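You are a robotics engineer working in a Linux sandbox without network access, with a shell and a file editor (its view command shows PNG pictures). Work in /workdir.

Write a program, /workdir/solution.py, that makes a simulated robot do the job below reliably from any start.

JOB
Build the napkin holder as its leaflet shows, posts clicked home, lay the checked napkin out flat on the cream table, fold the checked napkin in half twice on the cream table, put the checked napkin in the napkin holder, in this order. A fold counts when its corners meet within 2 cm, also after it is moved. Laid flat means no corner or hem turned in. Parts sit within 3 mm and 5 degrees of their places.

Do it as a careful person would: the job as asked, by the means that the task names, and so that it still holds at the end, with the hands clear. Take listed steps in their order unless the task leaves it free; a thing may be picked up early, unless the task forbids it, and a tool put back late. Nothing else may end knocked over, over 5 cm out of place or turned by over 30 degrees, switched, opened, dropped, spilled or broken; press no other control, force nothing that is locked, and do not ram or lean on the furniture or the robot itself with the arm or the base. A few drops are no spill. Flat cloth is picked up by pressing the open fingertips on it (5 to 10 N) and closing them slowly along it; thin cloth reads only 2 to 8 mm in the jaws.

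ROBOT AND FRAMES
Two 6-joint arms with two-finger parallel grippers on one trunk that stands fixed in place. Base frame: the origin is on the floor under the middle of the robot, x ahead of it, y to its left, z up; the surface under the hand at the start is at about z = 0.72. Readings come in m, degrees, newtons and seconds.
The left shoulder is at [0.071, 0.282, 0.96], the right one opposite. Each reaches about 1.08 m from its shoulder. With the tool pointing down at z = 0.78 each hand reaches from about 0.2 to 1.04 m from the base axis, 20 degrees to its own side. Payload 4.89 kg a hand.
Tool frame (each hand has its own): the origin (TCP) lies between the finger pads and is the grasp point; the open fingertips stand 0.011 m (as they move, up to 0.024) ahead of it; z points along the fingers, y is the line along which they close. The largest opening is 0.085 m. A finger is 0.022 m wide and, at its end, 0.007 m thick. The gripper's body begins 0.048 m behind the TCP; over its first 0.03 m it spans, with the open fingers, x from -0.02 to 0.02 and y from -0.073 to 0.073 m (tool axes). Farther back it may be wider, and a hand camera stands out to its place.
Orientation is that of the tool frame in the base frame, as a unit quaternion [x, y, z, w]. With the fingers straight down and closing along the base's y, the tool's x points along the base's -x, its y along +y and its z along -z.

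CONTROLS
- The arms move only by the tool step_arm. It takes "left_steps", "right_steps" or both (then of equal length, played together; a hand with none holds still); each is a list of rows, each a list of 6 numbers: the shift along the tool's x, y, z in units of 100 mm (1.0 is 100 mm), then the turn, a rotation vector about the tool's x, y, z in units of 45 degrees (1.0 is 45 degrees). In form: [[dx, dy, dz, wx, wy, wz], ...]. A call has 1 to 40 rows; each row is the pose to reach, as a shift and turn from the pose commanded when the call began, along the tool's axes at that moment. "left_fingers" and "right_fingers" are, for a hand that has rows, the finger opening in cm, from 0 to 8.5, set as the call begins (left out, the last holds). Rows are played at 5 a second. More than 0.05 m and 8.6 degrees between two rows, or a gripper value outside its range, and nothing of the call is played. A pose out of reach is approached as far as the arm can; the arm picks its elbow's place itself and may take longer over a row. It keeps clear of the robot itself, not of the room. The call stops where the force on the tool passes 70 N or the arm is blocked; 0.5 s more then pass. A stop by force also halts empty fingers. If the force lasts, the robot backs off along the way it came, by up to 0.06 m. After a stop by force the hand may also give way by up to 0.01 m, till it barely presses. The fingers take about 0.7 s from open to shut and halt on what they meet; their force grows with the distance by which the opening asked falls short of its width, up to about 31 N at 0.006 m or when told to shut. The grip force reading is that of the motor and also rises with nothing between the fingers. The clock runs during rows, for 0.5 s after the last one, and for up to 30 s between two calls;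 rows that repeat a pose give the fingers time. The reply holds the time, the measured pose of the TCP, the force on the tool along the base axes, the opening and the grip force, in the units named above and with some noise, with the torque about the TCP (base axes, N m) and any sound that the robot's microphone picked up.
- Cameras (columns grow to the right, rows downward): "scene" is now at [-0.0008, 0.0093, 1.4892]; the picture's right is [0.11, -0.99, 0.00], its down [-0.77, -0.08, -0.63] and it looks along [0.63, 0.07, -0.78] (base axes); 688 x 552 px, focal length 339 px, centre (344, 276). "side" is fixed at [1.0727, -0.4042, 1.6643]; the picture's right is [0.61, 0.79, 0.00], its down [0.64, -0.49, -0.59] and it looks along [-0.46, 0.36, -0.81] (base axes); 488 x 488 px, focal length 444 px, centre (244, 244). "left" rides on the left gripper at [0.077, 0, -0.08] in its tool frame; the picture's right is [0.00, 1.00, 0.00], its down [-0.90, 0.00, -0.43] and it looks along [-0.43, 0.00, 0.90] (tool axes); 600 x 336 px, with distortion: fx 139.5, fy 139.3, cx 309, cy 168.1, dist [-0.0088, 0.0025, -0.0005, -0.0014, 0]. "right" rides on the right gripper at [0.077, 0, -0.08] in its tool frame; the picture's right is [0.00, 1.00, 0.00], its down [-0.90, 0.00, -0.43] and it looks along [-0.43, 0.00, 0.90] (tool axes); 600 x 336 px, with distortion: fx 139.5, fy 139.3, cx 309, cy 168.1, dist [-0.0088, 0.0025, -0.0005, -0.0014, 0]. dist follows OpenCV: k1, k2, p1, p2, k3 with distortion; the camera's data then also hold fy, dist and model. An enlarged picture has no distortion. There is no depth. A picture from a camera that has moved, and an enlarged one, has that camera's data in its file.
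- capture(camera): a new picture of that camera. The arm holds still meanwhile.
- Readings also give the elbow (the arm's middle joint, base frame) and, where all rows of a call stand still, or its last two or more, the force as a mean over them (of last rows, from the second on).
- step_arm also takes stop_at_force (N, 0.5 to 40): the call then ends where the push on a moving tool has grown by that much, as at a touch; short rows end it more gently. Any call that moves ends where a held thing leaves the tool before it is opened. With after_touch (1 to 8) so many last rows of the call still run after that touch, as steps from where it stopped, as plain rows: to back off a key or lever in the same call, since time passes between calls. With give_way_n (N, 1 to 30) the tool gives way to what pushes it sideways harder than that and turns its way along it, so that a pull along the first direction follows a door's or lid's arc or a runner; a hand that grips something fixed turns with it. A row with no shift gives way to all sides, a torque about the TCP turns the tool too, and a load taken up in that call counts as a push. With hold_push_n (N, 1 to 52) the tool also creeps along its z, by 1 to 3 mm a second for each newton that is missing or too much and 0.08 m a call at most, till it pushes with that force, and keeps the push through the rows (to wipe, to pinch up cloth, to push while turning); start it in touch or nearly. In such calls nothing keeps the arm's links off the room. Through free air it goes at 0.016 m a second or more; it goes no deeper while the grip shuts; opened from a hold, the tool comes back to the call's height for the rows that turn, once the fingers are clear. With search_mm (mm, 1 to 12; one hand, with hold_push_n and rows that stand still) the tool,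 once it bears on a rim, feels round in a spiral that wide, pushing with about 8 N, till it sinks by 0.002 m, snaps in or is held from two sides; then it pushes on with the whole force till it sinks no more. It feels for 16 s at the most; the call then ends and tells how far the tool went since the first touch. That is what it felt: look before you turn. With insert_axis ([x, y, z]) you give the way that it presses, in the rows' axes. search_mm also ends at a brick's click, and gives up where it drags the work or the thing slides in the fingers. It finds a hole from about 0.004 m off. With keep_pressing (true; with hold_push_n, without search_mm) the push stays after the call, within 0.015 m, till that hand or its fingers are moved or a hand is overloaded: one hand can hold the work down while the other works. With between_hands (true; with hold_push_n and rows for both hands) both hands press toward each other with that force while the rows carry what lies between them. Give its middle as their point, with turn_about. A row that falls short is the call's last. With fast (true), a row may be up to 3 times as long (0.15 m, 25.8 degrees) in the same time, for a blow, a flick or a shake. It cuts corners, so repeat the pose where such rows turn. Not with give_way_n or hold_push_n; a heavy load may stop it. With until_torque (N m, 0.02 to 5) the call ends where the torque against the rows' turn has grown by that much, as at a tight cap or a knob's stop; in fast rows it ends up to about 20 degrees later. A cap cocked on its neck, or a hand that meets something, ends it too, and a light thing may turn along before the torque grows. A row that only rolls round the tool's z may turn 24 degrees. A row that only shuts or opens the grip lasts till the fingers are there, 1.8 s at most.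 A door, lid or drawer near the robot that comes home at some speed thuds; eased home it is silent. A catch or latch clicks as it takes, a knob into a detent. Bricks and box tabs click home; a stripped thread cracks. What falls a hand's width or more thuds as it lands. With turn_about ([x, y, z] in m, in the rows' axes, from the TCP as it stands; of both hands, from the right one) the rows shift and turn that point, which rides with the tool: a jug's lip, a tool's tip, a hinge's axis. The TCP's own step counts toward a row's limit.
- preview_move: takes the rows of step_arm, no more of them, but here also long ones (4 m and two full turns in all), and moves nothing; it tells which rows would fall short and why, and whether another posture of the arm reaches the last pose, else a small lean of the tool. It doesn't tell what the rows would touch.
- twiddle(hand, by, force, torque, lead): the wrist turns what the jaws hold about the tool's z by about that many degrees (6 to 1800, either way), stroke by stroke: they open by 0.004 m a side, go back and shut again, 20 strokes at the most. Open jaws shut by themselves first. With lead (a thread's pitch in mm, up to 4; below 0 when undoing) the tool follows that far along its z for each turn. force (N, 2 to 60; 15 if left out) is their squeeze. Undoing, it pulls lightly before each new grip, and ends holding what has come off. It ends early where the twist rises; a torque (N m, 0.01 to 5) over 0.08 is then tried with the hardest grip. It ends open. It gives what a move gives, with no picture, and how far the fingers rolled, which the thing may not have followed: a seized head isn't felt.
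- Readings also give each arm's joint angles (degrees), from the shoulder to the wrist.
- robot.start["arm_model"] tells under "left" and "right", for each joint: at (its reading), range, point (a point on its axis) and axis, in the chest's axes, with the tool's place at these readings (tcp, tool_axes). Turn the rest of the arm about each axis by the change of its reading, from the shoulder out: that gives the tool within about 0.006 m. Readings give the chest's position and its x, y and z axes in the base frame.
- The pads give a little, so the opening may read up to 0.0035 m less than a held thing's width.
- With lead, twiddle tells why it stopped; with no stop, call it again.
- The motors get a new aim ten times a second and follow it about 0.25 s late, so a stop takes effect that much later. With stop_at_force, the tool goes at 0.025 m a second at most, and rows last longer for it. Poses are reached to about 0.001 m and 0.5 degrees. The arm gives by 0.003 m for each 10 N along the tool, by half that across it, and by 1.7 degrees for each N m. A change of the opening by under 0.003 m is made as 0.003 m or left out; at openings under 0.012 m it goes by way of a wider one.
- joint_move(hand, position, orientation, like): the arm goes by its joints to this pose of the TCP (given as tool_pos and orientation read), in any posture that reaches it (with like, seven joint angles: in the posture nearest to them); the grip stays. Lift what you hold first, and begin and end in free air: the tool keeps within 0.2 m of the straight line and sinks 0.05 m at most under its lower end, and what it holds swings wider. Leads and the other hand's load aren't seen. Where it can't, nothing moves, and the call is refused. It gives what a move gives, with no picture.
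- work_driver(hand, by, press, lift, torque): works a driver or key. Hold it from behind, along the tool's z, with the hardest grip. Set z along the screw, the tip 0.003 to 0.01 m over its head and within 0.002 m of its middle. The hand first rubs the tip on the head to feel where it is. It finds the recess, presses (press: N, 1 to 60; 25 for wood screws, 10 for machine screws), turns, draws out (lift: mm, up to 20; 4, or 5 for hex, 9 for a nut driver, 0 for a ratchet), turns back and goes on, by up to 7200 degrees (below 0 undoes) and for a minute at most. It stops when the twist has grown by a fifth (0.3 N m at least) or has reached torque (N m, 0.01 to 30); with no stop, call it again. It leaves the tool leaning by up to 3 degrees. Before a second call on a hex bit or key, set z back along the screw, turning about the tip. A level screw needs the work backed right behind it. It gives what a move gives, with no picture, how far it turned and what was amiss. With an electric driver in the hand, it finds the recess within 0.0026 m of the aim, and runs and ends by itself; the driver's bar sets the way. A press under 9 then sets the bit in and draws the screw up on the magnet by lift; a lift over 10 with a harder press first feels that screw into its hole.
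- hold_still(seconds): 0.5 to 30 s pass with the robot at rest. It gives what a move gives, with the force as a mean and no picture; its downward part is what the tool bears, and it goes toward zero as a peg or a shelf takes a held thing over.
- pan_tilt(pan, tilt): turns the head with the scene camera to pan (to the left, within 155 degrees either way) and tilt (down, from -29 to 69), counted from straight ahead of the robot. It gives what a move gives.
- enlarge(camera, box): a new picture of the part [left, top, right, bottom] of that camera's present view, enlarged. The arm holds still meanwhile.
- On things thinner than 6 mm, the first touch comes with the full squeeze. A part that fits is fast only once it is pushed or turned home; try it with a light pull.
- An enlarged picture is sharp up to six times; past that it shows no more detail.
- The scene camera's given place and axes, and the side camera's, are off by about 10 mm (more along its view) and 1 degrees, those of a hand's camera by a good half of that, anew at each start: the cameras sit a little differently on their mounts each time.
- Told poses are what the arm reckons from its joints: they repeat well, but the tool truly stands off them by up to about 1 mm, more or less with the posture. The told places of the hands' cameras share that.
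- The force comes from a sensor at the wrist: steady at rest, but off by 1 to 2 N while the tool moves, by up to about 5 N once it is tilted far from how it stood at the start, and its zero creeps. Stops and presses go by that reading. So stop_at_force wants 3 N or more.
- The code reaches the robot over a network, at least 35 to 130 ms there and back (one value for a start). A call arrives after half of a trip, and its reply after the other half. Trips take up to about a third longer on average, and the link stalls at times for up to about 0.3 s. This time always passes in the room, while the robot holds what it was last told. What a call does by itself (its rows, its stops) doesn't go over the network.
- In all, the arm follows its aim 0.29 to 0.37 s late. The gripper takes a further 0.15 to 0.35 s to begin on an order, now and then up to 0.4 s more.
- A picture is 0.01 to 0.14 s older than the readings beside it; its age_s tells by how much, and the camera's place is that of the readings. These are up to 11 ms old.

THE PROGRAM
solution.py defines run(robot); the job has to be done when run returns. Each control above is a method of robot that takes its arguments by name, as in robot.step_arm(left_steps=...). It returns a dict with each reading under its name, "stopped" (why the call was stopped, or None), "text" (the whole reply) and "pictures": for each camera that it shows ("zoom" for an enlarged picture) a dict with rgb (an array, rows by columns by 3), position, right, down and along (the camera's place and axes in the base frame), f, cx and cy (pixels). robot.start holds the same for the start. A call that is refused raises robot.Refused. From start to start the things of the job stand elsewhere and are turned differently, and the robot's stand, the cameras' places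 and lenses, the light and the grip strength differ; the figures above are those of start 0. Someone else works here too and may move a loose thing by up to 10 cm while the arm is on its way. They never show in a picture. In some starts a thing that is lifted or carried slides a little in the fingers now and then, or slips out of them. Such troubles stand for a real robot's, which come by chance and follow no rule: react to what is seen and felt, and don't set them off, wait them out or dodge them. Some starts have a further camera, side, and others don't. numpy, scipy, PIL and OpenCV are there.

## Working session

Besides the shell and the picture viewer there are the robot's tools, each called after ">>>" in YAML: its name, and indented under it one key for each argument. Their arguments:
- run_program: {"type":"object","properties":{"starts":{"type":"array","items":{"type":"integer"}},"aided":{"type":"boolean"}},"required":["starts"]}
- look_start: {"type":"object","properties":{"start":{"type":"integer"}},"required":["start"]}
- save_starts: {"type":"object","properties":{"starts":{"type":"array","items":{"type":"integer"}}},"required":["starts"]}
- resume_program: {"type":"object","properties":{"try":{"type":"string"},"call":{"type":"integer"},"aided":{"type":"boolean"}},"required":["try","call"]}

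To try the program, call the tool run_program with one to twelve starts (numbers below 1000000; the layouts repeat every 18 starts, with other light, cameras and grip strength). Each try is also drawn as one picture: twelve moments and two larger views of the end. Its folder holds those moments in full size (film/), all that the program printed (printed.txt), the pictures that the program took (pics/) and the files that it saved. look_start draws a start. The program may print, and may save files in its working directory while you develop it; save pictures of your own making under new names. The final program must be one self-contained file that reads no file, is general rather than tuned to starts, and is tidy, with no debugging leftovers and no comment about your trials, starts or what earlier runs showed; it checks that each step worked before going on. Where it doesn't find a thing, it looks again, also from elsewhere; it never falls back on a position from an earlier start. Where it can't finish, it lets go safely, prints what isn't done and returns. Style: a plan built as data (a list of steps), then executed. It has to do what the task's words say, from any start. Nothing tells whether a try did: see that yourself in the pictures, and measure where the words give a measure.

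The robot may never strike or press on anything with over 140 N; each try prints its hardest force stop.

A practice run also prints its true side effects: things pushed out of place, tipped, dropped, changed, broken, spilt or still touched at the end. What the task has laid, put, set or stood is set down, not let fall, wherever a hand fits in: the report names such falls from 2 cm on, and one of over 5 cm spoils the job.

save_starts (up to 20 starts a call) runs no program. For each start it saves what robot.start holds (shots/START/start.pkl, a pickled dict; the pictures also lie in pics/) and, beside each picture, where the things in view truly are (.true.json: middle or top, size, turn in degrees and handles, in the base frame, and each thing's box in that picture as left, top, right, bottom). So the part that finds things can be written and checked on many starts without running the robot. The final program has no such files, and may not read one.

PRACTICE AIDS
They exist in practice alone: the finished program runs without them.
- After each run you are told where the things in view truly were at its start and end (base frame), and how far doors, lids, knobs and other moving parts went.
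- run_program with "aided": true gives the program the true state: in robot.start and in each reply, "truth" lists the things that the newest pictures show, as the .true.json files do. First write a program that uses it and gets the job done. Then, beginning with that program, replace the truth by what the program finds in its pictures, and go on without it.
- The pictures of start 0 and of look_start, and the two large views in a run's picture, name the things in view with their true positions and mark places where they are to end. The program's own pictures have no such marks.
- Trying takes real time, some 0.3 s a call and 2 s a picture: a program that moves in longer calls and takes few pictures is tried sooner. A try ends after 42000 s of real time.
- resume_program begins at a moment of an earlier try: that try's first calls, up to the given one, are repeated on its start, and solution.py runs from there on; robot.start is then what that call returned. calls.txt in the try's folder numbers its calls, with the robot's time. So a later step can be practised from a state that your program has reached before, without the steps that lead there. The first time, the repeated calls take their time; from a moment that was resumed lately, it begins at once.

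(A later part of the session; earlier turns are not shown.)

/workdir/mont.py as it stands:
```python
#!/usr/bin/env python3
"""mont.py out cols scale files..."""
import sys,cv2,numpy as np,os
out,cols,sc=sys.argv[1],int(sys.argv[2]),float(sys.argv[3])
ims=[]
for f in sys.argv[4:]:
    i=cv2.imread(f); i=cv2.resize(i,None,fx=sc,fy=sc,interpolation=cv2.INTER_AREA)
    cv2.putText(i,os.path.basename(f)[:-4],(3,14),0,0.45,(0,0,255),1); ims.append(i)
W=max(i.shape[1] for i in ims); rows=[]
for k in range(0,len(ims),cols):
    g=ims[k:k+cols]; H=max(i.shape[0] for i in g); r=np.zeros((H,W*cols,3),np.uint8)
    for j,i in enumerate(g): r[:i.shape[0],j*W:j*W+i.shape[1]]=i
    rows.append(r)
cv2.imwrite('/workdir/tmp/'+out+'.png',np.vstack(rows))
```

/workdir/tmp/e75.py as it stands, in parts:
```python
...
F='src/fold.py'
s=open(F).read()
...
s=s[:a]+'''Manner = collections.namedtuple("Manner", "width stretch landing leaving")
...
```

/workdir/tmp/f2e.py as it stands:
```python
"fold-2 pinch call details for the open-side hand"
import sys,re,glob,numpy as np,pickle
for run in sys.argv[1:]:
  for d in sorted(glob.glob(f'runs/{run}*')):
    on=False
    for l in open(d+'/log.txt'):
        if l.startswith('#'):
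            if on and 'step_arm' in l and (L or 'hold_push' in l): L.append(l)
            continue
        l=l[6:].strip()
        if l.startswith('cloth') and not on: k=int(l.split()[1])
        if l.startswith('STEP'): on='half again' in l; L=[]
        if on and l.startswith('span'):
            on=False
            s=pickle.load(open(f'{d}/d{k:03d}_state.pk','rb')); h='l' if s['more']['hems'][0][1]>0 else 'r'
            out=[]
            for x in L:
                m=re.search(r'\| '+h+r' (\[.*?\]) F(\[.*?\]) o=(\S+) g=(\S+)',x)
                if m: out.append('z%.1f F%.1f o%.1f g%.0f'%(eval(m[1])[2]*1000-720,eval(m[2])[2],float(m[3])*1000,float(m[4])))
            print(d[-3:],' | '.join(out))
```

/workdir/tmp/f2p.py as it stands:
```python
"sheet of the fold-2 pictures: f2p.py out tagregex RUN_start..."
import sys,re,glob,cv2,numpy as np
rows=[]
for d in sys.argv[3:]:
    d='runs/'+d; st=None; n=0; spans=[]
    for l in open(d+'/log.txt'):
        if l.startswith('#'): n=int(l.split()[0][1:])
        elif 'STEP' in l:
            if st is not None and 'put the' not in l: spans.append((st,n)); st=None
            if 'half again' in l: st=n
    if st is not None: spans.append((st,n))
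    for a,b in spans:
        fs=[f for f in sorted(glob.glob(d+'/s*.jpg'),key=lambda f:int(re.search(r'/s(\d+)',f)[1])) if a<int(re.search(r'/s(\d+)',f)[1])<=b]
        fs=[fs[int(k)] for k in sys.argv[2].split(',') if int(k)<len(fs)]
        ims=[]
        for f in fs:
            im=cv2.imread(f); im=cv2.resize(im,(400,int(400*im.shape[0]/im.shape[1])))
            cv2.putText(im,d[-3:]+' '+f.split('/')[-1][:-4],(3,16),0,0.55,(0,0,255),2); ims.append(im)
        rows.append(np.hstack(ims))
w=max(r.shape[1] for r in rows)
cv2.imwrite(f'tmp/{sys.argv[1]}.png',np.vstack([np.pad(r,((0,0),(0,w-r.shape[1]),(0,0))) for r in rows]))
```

```bash
cd /workdir && cat > tmp/ld.py <<'EOF'
"shut calls (fingers 0) begun under load, with what followed"
import sys,re,glob
import collections
rows=[]
for d in sorted(glob.glob('runs/0[4-7]*')):
    try: L=[l for l in open(d+'/log.txt') if l.startswith('#') and 'step_arm' in l]
    except: continue
    for h,H in (('l','left'),('r','right')):
        S=[]
        for x in L:
            m=re.search(r'\| '+h+r' (\[.*?\]) F(\[.*?\]) o=(\S+) g=(\S+)',x)
            if m:
                f=re.search(H+r"_fingers': ([\d.]+)",x); p=re.search(r"hold_push_n': ([\d.]+)",x)
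                S.append((eval(m[1])[2]*1000-720,eval(m[2])[2],float(m[3])*1000,float(m[4]),None if not f else float(f[1]),p and float(p[1]),x.split()[0]))
        for i in range(1,len(S)-2):
            a,b=S[i-1],S[i]
            if b[4]==0 and a[1]>4 and a[0]<40 and b[1]>3.5: rows.append((d[5:8]+d[-3:],h,S[i-1:i+3]))
print(len(rows))
f=lambda s:'[%s%s] F%.0f o%.1f g%.0f'%('' if s[4] is None else s[4],'' if not s[5] else ' p%d'%s[5],s[1],s[2],s[3])
for d,h,S in rows:
    if not S[1][5] or S[1][1]>10: print(d,h,S[1][6],' '.join(map(f,S)))
EOF
python3 tmp/ld.py | tail -70
```

```text
82
051t28 l #29 [0.8 p6] F6 o7.7 g0 [0.0] F5 o2.4 g19 [] F-1 o2.4 g18 [] F0 o2.4 g18
051t28 l #44 [0.8 p6] F5 o10.4 g16 [0.0] F5 o9.1 g24 [] F0 o9.1 g23 [] F0 o9.1 g23
051t28 r #29 [0.8 p6] F6 o6.7 g2 [0.0] F7 o1.9 g22 [] F-1 o1.9 g22 [] F0 o1.9 g23
052t28 l #29 [0.8 p6] F6 o6.7 g2 [0.0] F5 o2.4 g23 [] F-0 o2.4 g24 [] F1 o2.4 g24
052t28 l #44 [0.8 p6] F7 o11.5 g18 [0.0] F7 o11.5 g18 [] F-0 o11.2 g17 [] F0 o11.2 g17
052t28 r #29 [0.8 p6] F6 o6.7 g2 [0.0] F4 o1.9 g23 [] F0 o1.9 g23 [] F0 o1.9 g23
053t28 l #30 [0.8 p6] F5 o5.6 g0 [0.0] F6 o1.9 g28 [] F0 o1.9 g28 [] F0 o1.9 g28
053t28 l #46 [0.8 p6] F7 o10.9 g14 [0.0] F7 o9.9 g27 [] F0 o9.1 g27 [] F0 o1.9 g28
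053t28 r #30 [0.8 p6] F7 o7.2 g2 [0.0] F6 o1.9 g22 [] F-0 o1.9 g22 [] F0 o1.9 g22
054t28 l #12 [0.8 p6] F8 o7.2 g0 [0.0] F9 o1.9 g21 [] F0 o1.9 g21 [] F0 o1.9 g21
054t28 l #32 [0.8 p6] F6 o6.1 g2 [0.0] F6 o3.2 g28 [] F0 o3.2 g28 [] F1 o3.2 g28
054t28 r #12 [0.8 p6] F9 o6.7 g1 [0.0] F7 o2.4 g25 [] F0 o2.4 g23 [] F-0 o2.4 g24
054t28 r #32 [0.8 p6] F6 o11.5 g16 [0.0] F6 o9.9 g28 [] F-0 o2.9 g27 [] F0 o2.9 g28
055t28 l #12 [0.8 p6] F7 o7.2 g0 [0.0] F7 o1.9 g21 [] F0 o1.9 g20 [] F0 o1.9 g20
055t28 l #32 [0.8 p14] F15 o7.7 g0 [0.0] F15 o3.2 g21 [] F-0 o3.2 g22 [] F0 o3.2 g22
055t28 r #12 [0.8 p6] F7 o8.0 g1 [0.0] F7 o3.2 g21 [] F-1 o2.9 g18 [] F-1 o2.9 g18
055t28 r #32 [0.8 p14] F14 o8.0 g6 [0.0] F14 o8.0 g5 [] F-1 o2.9 g28 [] F0 o2.9 g28
056t28 l #12 [0.8 p6] F8 o8.0 g0 [0.0] F8 o1.9 g28 [] F0 o2.4 g28 [] F-0 o2.4 g28
056t28 l #33 [0.8 p14] F14 o6.7 g5 [0.0] F14 o6.7 g5 [0.0] F14 o6.7 g5 [] F-0 o2.4 g28
056t28 r #12 [0.8 p6] F6 o6.1 g0 [0.0] F6 o1.9 g28 [] F-0 o1.9 g28 [] F-0 o1.9 g28
056t28 r #33 [0.8 p14] F16 o5.6 g5 [0.0] F16 o5.6 g5 [0.0] F16 o5.6 g4 [] F-0 o2.9 g28
057t28 l #33 [0.8 p14] F14 o8.3 g3 [0.0] F4 o2.4 g28 [] F-0 o2.4 g28 [] F0 o2.4 g27
057t28 r #12 [0.8 p6] F7 o7.2 g0 [0.0] F4 o1.9 g21 [] F-1 o1.9 g22 [] F-0 o1.9 g21
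057t28 r #33 [0.8 p14] F16 o5.6 g7 [0.0] F6 o5.1 g5 [] F-1 o2.9 g27 [] F-0 o2.9 g28
058t36 l #266 [0.8 p6] F6 o10.1 g11 [0.0] F5 o4.8 g36 [] F1 o4.4 g36 [] F1 o4.4 g36
058t36 r #495 [0.8 p6] F5 o8.0 g1 [0.0] F7 o2.3 g36 [] F3 o2.1 g37 [] F3 o2.1 g36
058t40 r #561 [0.8 p6] F6 o8.0 g3 [0.0] F4 o3.2 g27 [ p6] F7 o3.2 g27 [7.5 p6] F2 o75.6 g0
058t41 l #263 [0.8 p6] F6 o11.3 g10 [0.0] F9 o7.2 g25 [] F0 o3.5 g29 [] F6 o3.5 g30
058t41 r #418 [0.8 p6] F6 o9.3 g6 [0.0] F4 o3.2 g30 [] F-3 o3.2 g30 [] F-3 o3.2 g30
058t44 l #282 [0.8 p6] F6 o10.4 g11 [0.0] F8 o5.1 g41 [] F-1 o4.8 g41 [] F4 o4.8 g41
058t45 l #277 [0.8 p6] F6 o10.8 g14 [0.0] F5 o8.8 g26 [] F-2 o4.4 g31 [] F4 o4.4 g31
058t45 l #472 [0.8 p6] F6 o11.2 g14 [0.0] F5 o8.4 g24 [] F-2 o4.4 g31 [] F2 o4.4 g31
058t45 r #542 [0.8 p6] F6 o6.4 g4 [0.0] F6 o2.0 g31 [] F0 o2.0 g30 [] F0 o2.0 g30
058t46 l #259 [0.8 p6] F6 o10.8 g17 [0.0] F8 o5.3 g29 [] F0 o4.8 g26 [] F2 o4.8 g27
058t46 l #444 [0.8 p6] F6 o9.6 g12 [0.0] F4 o3.6 g42 [] F-0 o3.1 g42 [] F0 o3.1 g42
058t46 r #333 [0.8 p6] F6 o6.7 g7 [0.0] F4 o1.9 g42 [] F-0 o1.9 g42 [] F0 o1.9 g42
058t49 l #290 [0.8 p6] F7 o12.0 g12 [0.0] F6 o5.6 g30 [] F-0 o4.5 g29 [] F2 o4.5 g29
058t52 l #333 [0.8 p6] F7 o8.8 g4 [0.0] F4 o3.6 g30 [ p6] F6 o3.6 g31 [7.5 p6] F1 o75.2 g0
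059t55 r #411 [0.8 p6] F6 o9.3 g7 [0.0] F5 o3.1 g19 [] F0 o3.1 g18 [] F-0 o3.1 g18
059t70 l #321 [0.8 p6] F5 o10.4 g18 [0.0] F5 o5.1 g28 [] F1 o2.4 g16 [] F1 o2.4 g15
060t72 r #624 [0.8 p14] F13 o10.4 g14 [0.0] F7 o4.4 g12 [] F-0 o2.8 g7 [] F0 o3.2 g7
060t75 r #60 [] F4 o41.3 g0 [0.0] F4 o30.0 g42 [] F2 o30.0 g42 [] F3 o30.0 g42
060t82 r #498 [0.8 p6] F6 o11.2 g20 [0.0] F5 o5.5 g40 [] F0 o4.7 g41 [] F2 o4.7 g41
062t84 r #996 [0.8 p6] F6 o7.2 g3 [0.0] F4 o1.9 g34 [] F-0 o1.9 g34 [] F-1 o1.9 g34
062t85 l #745 [0.8 p6] F6 o6.3 g0 [0.0] F4 o2.3 g35 [] F-2 o2.3 g35 [] F-1 o2.3 g34
062t85 l #998 [0.8 p6] F7 o8.4 g2 [0.0] F4 o2.3 g38 [] F-1 o2.3 g38 [] F-1 o2.3 g38
062t85 r #359 [0.8 p6] F6 o10.5 g8 [0.0] F4 o2.7 g8 [] F-0 o2.7 g7 [] F-0 o2.7 g8
062t92 r #854 [0.8 p6] F7 o8.5 g4 [0.0] F4 o1.6 g19 [] F-1 o1.6 g19 [] F-1 o1.6 g19
062t93 l #330 [0.8 p6] F6 o11.3 g9 [0.0] F5 o2.7 g12 [] F1 o2.7 g12 [] F1 o2.7 g12
062t93 l #882 [0.8 p6] F6 o9.4 g6 [0.0] F5 o5.1 g21 [] F1 o3.5 g30 [] F10 o3.9 g30
062t93 l #1132 [0.8 p6] F7 o10.1 g7 [0.0] F8 o3.9 g11 [] F1 o2.7 g7 [] F3 o2.7 g7
062t93 l #1170 [0.8 p6] F7 o8.2 g5 [0.0] F4 o2.7 g25 [] F2 o2.7 g24 [] F2 o2.7 g25
063100 l #732 [0.8 p6] F6 o10.0 g14 [0.0] F5 o6.5 g20 [] F-0 o2.5 g31 [] F-1 o2.5 g30
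063103 l #846 [0.8 p6] F6 o6.4 g6 [0.0] F5 o2.4 g44 [] F-0 o2.4 g44 [] F1 o2.4 g44
063105 r #557 [0.8 p14] F14 o9.2 g5 [0.0] F5 o3.2 g44 [] F-1 o3.2 g44 [] F-1 o3.2 g44
063t96 r #566 [0.8 p14] F16 o10.3 g12 [0.0] F4 o3.1 g32 [] F-1 o2.9 g31 [] F-1 o2.9 g32
063t98 r #445 [0.8 p6] F5 o6.3 g2 [0.0] F4 o2.3 g32 [] F-1 o2.3 g32 [] F0 o2.3 g32
063t99 r #1000 [0.8 p14] F7 o72.4 g2 [0.0] F7 o64.4 g5 [0.0] F7 o64.4 g4 [0.6] F8 o58.4 g5
063t99 r #1001 [0.0] F7 o64.4 g5 [0.0] F7 o64.4 g4 [0.6] F8 o58.4 g5 [0.0] F8 o58.4 g6
063t99 r #1003 [0.6] F8 o58.4 g5 [0.0] F8 o58.4 g6 [ p6] F6 o57.6 g3 [7.000000000000001 p6] F4 o74.4 g2
065121 r #660 [0.0] F4 o2.7 g9 [0.0] F4 o2.7 g9 [0.6] F1 o5.9 g0 [0.0] F1 o2.7 g27
065123 l #569 [] F4 o5.9 g3 [0.0] F4 o5.9 g4 [0.0] F4 o5.9 g3 [0.6] F4 o5.9 g3
065123 l #572 [0.6] F4 o5.9 g3 [0.0] F4 o5.9 g3 [] F1 o3.2 g32 [] F4 o3.2 g32
```

```bash
cd /workdir && python3 tmp/fs.py 076_start132 076_start133 076_start134 076_start138 076_start141 076_start142 076_start143 | grep -v shut; ls runs/076_*/k*.png
```

```text
076_start132 half again
   hang #511  (   4  -83  33) (  -1  -87  38) (  27  -82  40) (   9  -76  38)
   down #514  (-165  -80   1) (-163  -83   1) (-145  -79   1) (-159  -67   2)
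   loose#516  (-165  -80   1) (-163  -83   1) (-145  -79   1) (-159  -67   2)
076_start132 put the
   hang #523  (   7  -82  67) (   0  -85  73) (  22  -90  81) (   5  -72  67)
   in   #527  (-140  -89  13) (-137  -92  14) (-117  -99  13) (-140  -79  13)
   c82  #534  (  -6    1  13) (  -4   -2  14) (  16   -9  13) (  -6   11  13)
076_start133 half again
   hang #513  (  -4  -91  47) ( -24  -83  43) (   9  -84  38) (  13  -74  22)
   down #516  (-147  -94   3) (-155  -88   6) (-153  -88   1) (-171  -78   1)
   loose#518  (-148  -94   3) (-156  -88   5) (-154  -88   1) (-172  -79   1)
076_start133 put the
   hang #525  (   7  -95  75) ( -22  -86  68) (  15  -87  64) (  17  -77  47)
   in   #529  (-139  -97  13) (-146  -91  17) (-143  -90  13) (-164  -79  13)
   c88  #536  (   9   -8  13) (   2   -2  17) (   5    0  13) ( -16   10  13)
076_start134 half again
   hang #505  (   9   78  27) (   7   92  47) (  -2   95  55) (   0   77  30)
   down #508  (-171   80   1) (-151   92   1) (-152   94   1) (-166   82   7)
   loose#510  (-171   80   1) (-151   92   1) (-152   94   1) (-167   82   6)
076_start134 put the
   hang #517  (  -1   81  56) (  -1   92  79) ( -10   97  83) (  -6   78  63)
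   in   #521  (-159   79  13) (-139   90  13) (-141   89  13) (-154   79  16)
   c86  #528  ( -11   -6  13) (   9    6  13) (   7    5  13) (  -6   -5  16)
076_start138 half again
   hang #652  (  10  -85  36) ( -18  -88  56) (  24  -81  37) (  10  -77  39)
   down #655  (-160  -88   1) (-146  -81  22) (-149  -83   1) (-151  -77   2)
   loose#657  (-161  -89   1) (-147  -82  22) (-149  -84   1) (-152  -78   2)
076_start138 put the
   hang #664  (   8  -83  67) ( -21  -75  74) (  14  -85  67) (   6  -78  70)
   in   #668  (-156  -74  14) (-144  -66  35) (-151  -78  13) (-153  -71  13)
   c101 #675  (  -5   -2  14) (   7    5  35) (   0   -5  13) (  -2    1  13)
076_start141 half again
   hang #523  (  -8   76  35) (  11   76  35) (  16   70  37) (  -8   73  37)
   down #526  (-161   78   3) (-160   73   1) (-150   72   1) (-159   73   4)
   loose#528  (-161   78   3) (-160   73   1) (-150   72   1) (-159   74   4)
076_start141 put the
   hang #535  (   0   69  60) (  17   70  62) (  16   71  65) (   0   63  64)
   in   #539  (-145   78  17) (-144   78  13) (-134   79  13) (-143   73  17)
   c86  #546  (  -4    1  17) (  -2    1  13) (   8    2  13) (  -2   -4  18)
076_start141 half again
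   hang #820  (  11  -81  35) (  -3  -87  35) ( -14  -82  44) (  18  -83  38)
   down #823  (-151  -86   1) (-155  -90   8) (-149  -82  19) (-146  -88   1)
   loose#825  (-151  -86   1) (-155  -90   8) (-149  -82  19) (-146  -88   1)
076_start141 put the
   hang #832  (  14  -89  72) (   3  -89  67) (  -8  -84  71) (  14  -80  68)
   in   #836  (-138  -94  13) (-144  -92  17) (-138  -85  29) (-139  -88  13)
   c103 #843  (   2   -4  13) (  -4   -2  17) (   2    5  29) (   0    1  13)
076_start142 half again
   hang #472  (  25  -72  35) (  19  -66  36) ( -10  -70  37) ( -13  -68  36)
   down #475  (-160  -77   1) (-162  -73   1) (-162  -78   9) (-164  -74  14)
   loose#477  (-159  -77   1) (-162  -73   1) (-162  -78   9) (-163  -74  14)
076_start142 put the
   hang #484  (  24  -73  66) (  20  -68  69) ( -12  -70  67) ( -14  -69  67)
   in   #488  (-145  -77  13) (-145  -73  15) (-149  -72  21) (-152  -66  23)
   c78  #495  (   3   -5  13) (   3   -1  15) (  -1    0  21) (  -4    6  23)
076_start142 half again
   hang #772  (  20  -74  41) (  13  -75  36) ( -16  -61  45) ( -18  -83  36)
   down #775  (-157  -79   1) (-162  -77   7) (-153  -55  21) (-164  -79  30)
   loose#777  (-157  -79   1) (-162  -77   7) (-154  -55  21) (-165  -79  30)
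076_start142 put the
   hang #784  (  11  -85  70) (   6  -82  68) ( -23  -60  83) ( -28  -83  71)
   in   #788  (-142  -81  13) (-145  -79  18) (-144  -76  26) (-149  -69  22)
   c95  #795  (   3   -5  13) (   0   -3  18) (   1    0  26) (  -4    7  23)
076_start143 half again
   hang #694  ( -13   69  34) ( -17   70  38) (  24   78  40) (  10   69  36)
   down #697  (-162   75   8) (-158   73  13) (-148   86   1) (-161   74   6)
   loose#699  (-162   76   8) (-158   74  13) (-148   87   1) (-161   75   6)
076_start143 put the
   hang #706  (  70   -2  39) (  -2   72  70) (  19   75  69) (  66    4  43)
   in   #710  (-178    5  22) (-155   63  23) (-143   80  13) (-180   -7  24)
   c92  #717  ( -14  -30  22) (   8   28  20) (  22   45  13) ( -16  -42  24)
runs/076_start132/k083.png
runs/076_start132/k084.png
runs/076_start133/k089.png
runs/076_start133/k090.png
runs/076_start134/k087.png
runs/076_start134/k088.png
runs/076_start136/k088.png
runs/076_start136/k089.png
runs/076_start136/k105.png
runs/076_start136/k106.png
runs/076_start138/k102.png
runs/076_start138/k103.png
runs/076_start141/k087.png
runs/076_start141/k088.png
runs/076_start141/k104.png
runs/076_start141/k105.png
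runs/076_start142/k079.png
runs/076_start142/k080.png
runs/076_start142/k096.png
runs/076_start142/k097.png
runs/076_start143/k093.png
runs/076_start143/k094.png
```

```bash
cd /workdir && python3 -c "
import cv2,numpy as np
fs=['132/k083','133/k089','134/k087','138/k102','136/k105','141/k087','141/k104','142/k079','142/k096']
ims=[]
for f in fs:
    im=cv2.imread('runs/076_start'+f+'.png'); print(im.shape); im=cv2.resize(im,(520,int(520*im.shape[0]/im.shape[1]))); im=cv2.resize(im,(520,400)); cv2.putText(im,f,(3,16),0,.6,(0,0,255),2); ims.append(im)
cv2.imwrite('tmp/a.png',np.vstack([np.hstack(ims[i:i+3]) for i in (0,3,6)]))
"
```

```text
(332, 600, 3)
(332, 600, 3)
(332, 600, 3)
(332, 600, 3)
(332, 600, 3)
(332, 600, 3)
(332, 600, 3)
(332, 600, 3)
(332, 600, 3)
```

View /workdir/tmp/a.png

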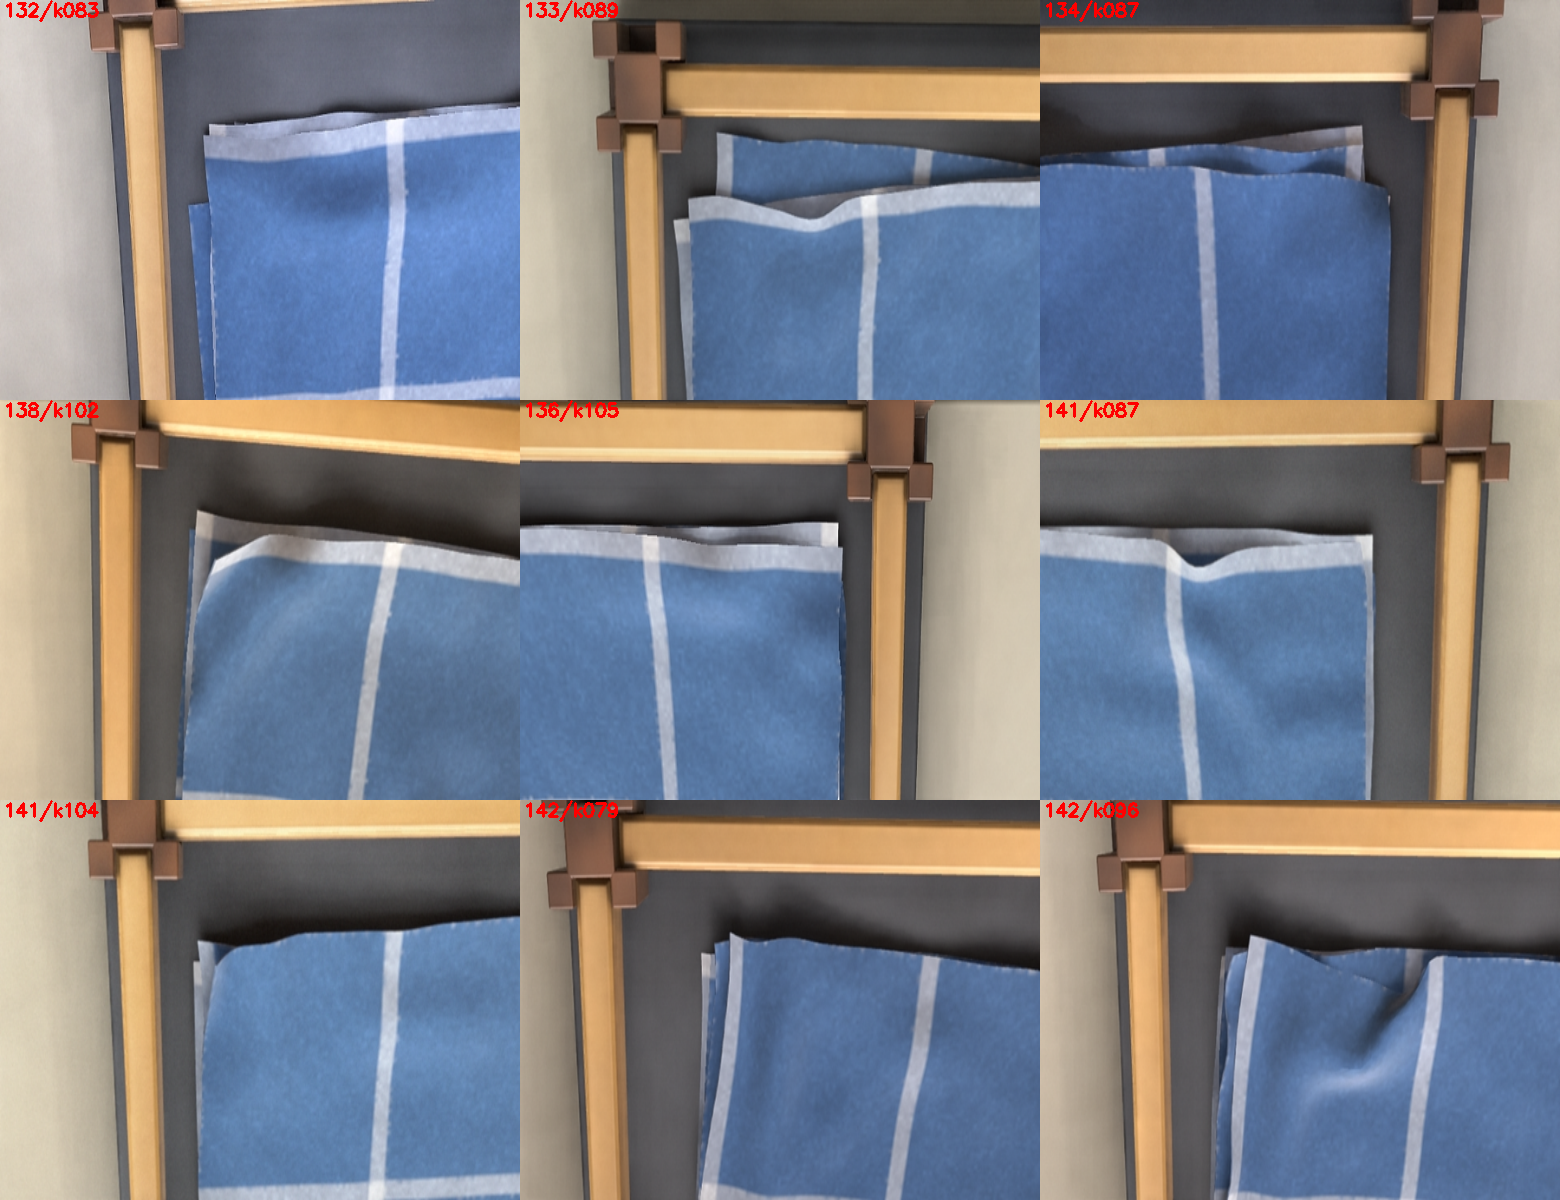

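```bash
cd /workdir; ls runs/076_start139/c*.jpg | wc -l; ./mont.py a 6 0.5 runs/076_start139/c*.jpg; grep -E ">> (plan|TROUBLE|span|round)" runs/076_start139/log.txt | cut -c7-150 | head -60
```

```text
15
round [('l', [0.837, 0.472], -27, 0)]
plan cone 3.64 3.33   b push 6 spin 117 way -90 run 0.09 [0.8186 0.0299]
round [('l', [0.866, 0.103], 69, 0)]
plan cone 3.98 3.6   b push 6 spin -159 way -90 run 0.09 [0.8186 0.0299]
round [('r', [0.778, 0.09], -87, 0)]
plan cone 4.11 3.83   b push 6 spin -3 way 90 run 0.05 [0.8186 0.0299]
TROUBLE the fingers did not catch the cloth as they should
round [('l', [0.804, 0.085], 41, 0)]
plan cone 4.27 3.93   b push 6 spin -131 way -90 run 0.09 [0.8186 0.0299]
round [('l', [0.849, 0.16], 73, 0), ('r', [0.787, -0.161], -83, 0)]
plan tri 2.26 2.21  scrape bb push 6 spin 10 way 0 run 0.09 [0.8186 0.0299]
span 0.315 0.402
plan turn 141 70 [0.7786 0.0299]
plan turn 141 70 [0.7786 0.0299]
round [('l', [0.831, -0.059], -36, 0)]
plan cone 4.1 3.87   b push 6 spin -54 way -90 run 0.09 [0.8186 0.0299]
round [('l', [0.829, 0.194], 89, 0), ('r', [0.801, -0.162], 88, 0)]
plan tri 2.0 1.95  scrape bb push 6 spin 4 way 0 run 0.09 [0.8186 0.0299]
span 0.341 0.415
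round [('l', [0.761, 0.015], -2, 0)]
plan cone 3.98 3.7   b push 6 spin 92 way -90 run 0.09 [0.8186 0.0299]
round [('l', [0.881, 0.004], 15, 8)]
plan cone 4.04 3.7   b push 6 spin -105 way -90 run 0.09 [0.8186 0.0299]
round [('l', [0.879, 0.179], 87, 0), ('r', [0.796, -0.149], 66, 0)]
plan tri 2.22 2.11  scrape bb push 6 spin 14 way 0 run 0.09 [0.7786 0.0299]
span 0.33 0.394
round [('l', [0.874, 0.202], 80, 0), ('r', [0.876, -0.159], 67, 0)]
plan tri 3.33 3.24  scrape bb push 6 spin 2 way 0 run 0.09 [0.7786 0.0299]
span 0.349 0.388
round [('l', [0.761, -0.02], 7, 0)]
plan cone 4.01 3.74   b push 6 spin 83 way -90 run 0.09 [0.8186 0.0299]
round [('r', [0.823, 0.044], -90, 0)]
plan cone 3.7 3.41   b push 6 spin 0 way 90 run 0.05 [0.8186 0.0299]
round [('l', [0.797, 0.218], -70, 0), ('r', [0.771, -0.1], 81, 0)]
plan tri 2.38 2.28  scrape bb push 6 spin 3 way 0 run 0.09 [0.7786 0.0299]
span 0.306 0.38
round [('l', [0.893, 0.21], -64, 0), ('r', [0.879, -0.137], 87, 0)]
plan tri 3.4 3.37  scrape bb push 6 spin 0 way 0 run 0.09 [0.8186 0.0299]
span 0.333 0.377
```

View /workdir/tmp/a.png

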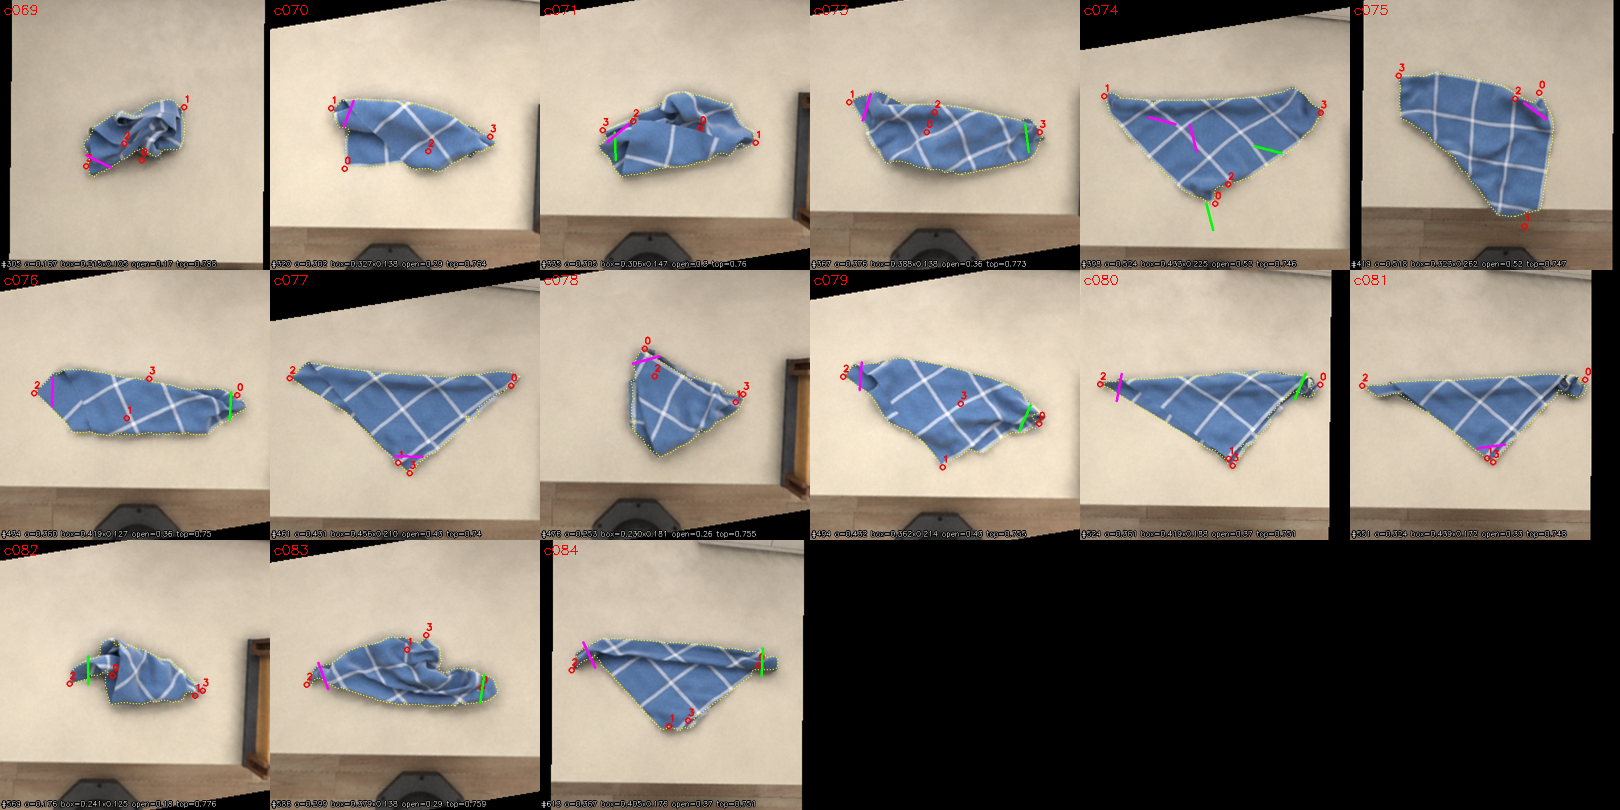

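```bash
cd /workdir && cat st.py ds.py | head -90
```

```text
"recorded state -> bench"
import sys; sys.path.insert(0,'/workdir')
import ds,types,time,pickle,cv2,glob
from ds import *
G=load('core','eye','fit','find','outline','bench','build','hands','room','flat','fold'); G['variant']=lambda n,o:o[0]; G['note']=lambda *a:None; ds.g.update(G); globals().update(G)
S0=pickle.load(open('/workdir/shots/0/start.pkl','rb'))
def bench_of(s):
    if isinstance(s,str): s=pickle.load(open(s,'rb'))
    b=Bench(types.SimpleNamespace(start=S0))
    b.table,b.holder,b.spot,b.trail=s['table'],s['holder'],s['spot'],s['trail']; b.back,b.back_end=s['back']; b.fitted={k:(POST if k[0]=='post' else SLAT) for k in SEATS}
    b.hems=s.get('more',{}).get('hems',[])
    return b
def layouts():
    "one bench per layout"
    out={s%18:bench_of(sorted(glob.glob(f'/workdir/runs/062_start{s}/d*_state.pk'))[0]) for s in range(84,96)}
    for f in sorted(glob.glob('/workdir/runs/0[6-9]*_start*/'),reverse=True):
        k=int(f.split('start')[1].split('/')[0].split('_')[0])%18; p=sorted(glob.glob(f+'d*_state.pk'))
        if k not in out and p:
            try: out[k]=bench_of(p[0])
            except Exception: pass
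    return dict(sorted(out.items()))
def synth(c,yaw,a=.331,b=.331):
    plan=Plan(c,.45,.002,TABLE+.003); L=(plan.grid()-c)@turn(UP,yaw); m=(abs(L[...,0])<a/2+.002)&(abs(L[...,1])<b/2+.002)
    return Outline(plan,m,(m&((abs(wrap(L[...,0],.083))<.003)|(abs(wrap(L[...,1],.083))<.003))&(np.abs(L[...,:2]).max(-1)<.162)&(np.abs(L[...,:2]).min(-1)<.12)).astype(np.float32))
"""dev: dataset of traced napkins"""
from lib import *
import numpy as np,cv2,glob,pickle,os
g=load('core','eye','fit','find','outline')
def dataset(pattern):
    out=[]
    for f in sorted(glob.glob(pattern)):
        try: s=pickle.load(open(f.replace('_cloth.pkl','_state.pk'),'rb'))
        except Exception: continue
        if s['middle'] is None or s['truth'] is None: continue
        v,_=reload_view(g,f)
        H=np.linalg.inv(s['holder']) if s['holder'] is not None else None
        n,whole=g['trace'](v,g['at_height'](s['middle'],.732 if np.abs(g['apply'](H,s['middle'])[:2]).max()<.127 else .72),lambda p:(g['inside'](s['table'],p)>-0.02)&~((p[...,0]>s['back'][0]+.01)&(p[...,1]<s['back'][1]-.03)))
        if n is None or not whole: continue
        out.append((f.split('/')[-2][1:]+':'+os.path.basename(f)[1:4],n,v,np.array(s['truth']['own_corners']),s))
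    return out
def ortho(n,v,half=0.21,k=1.5):
    im=np.nan_to_num(n.plan.draw(v,v.rgb.astype(np.float32))); c=n.plan.cells(n.middle).astype(int); h=int(half/n.plan.cell)
    im=cv2.resize(np.ascontiguousarray(im[c[0]-h:c[0]+h,c[1]-h:c[1]+h][::-1,::-1]),None,fx=k,fy=k,interpolation=cv2.INTER_CUBIC).clip(0,255).astype(np.uint8)
    px=lambda p:tuple(((c+h-1-n.plan.cells(p))[::-1]*k+k/2).astype(int).tolist())
    return im,px
```

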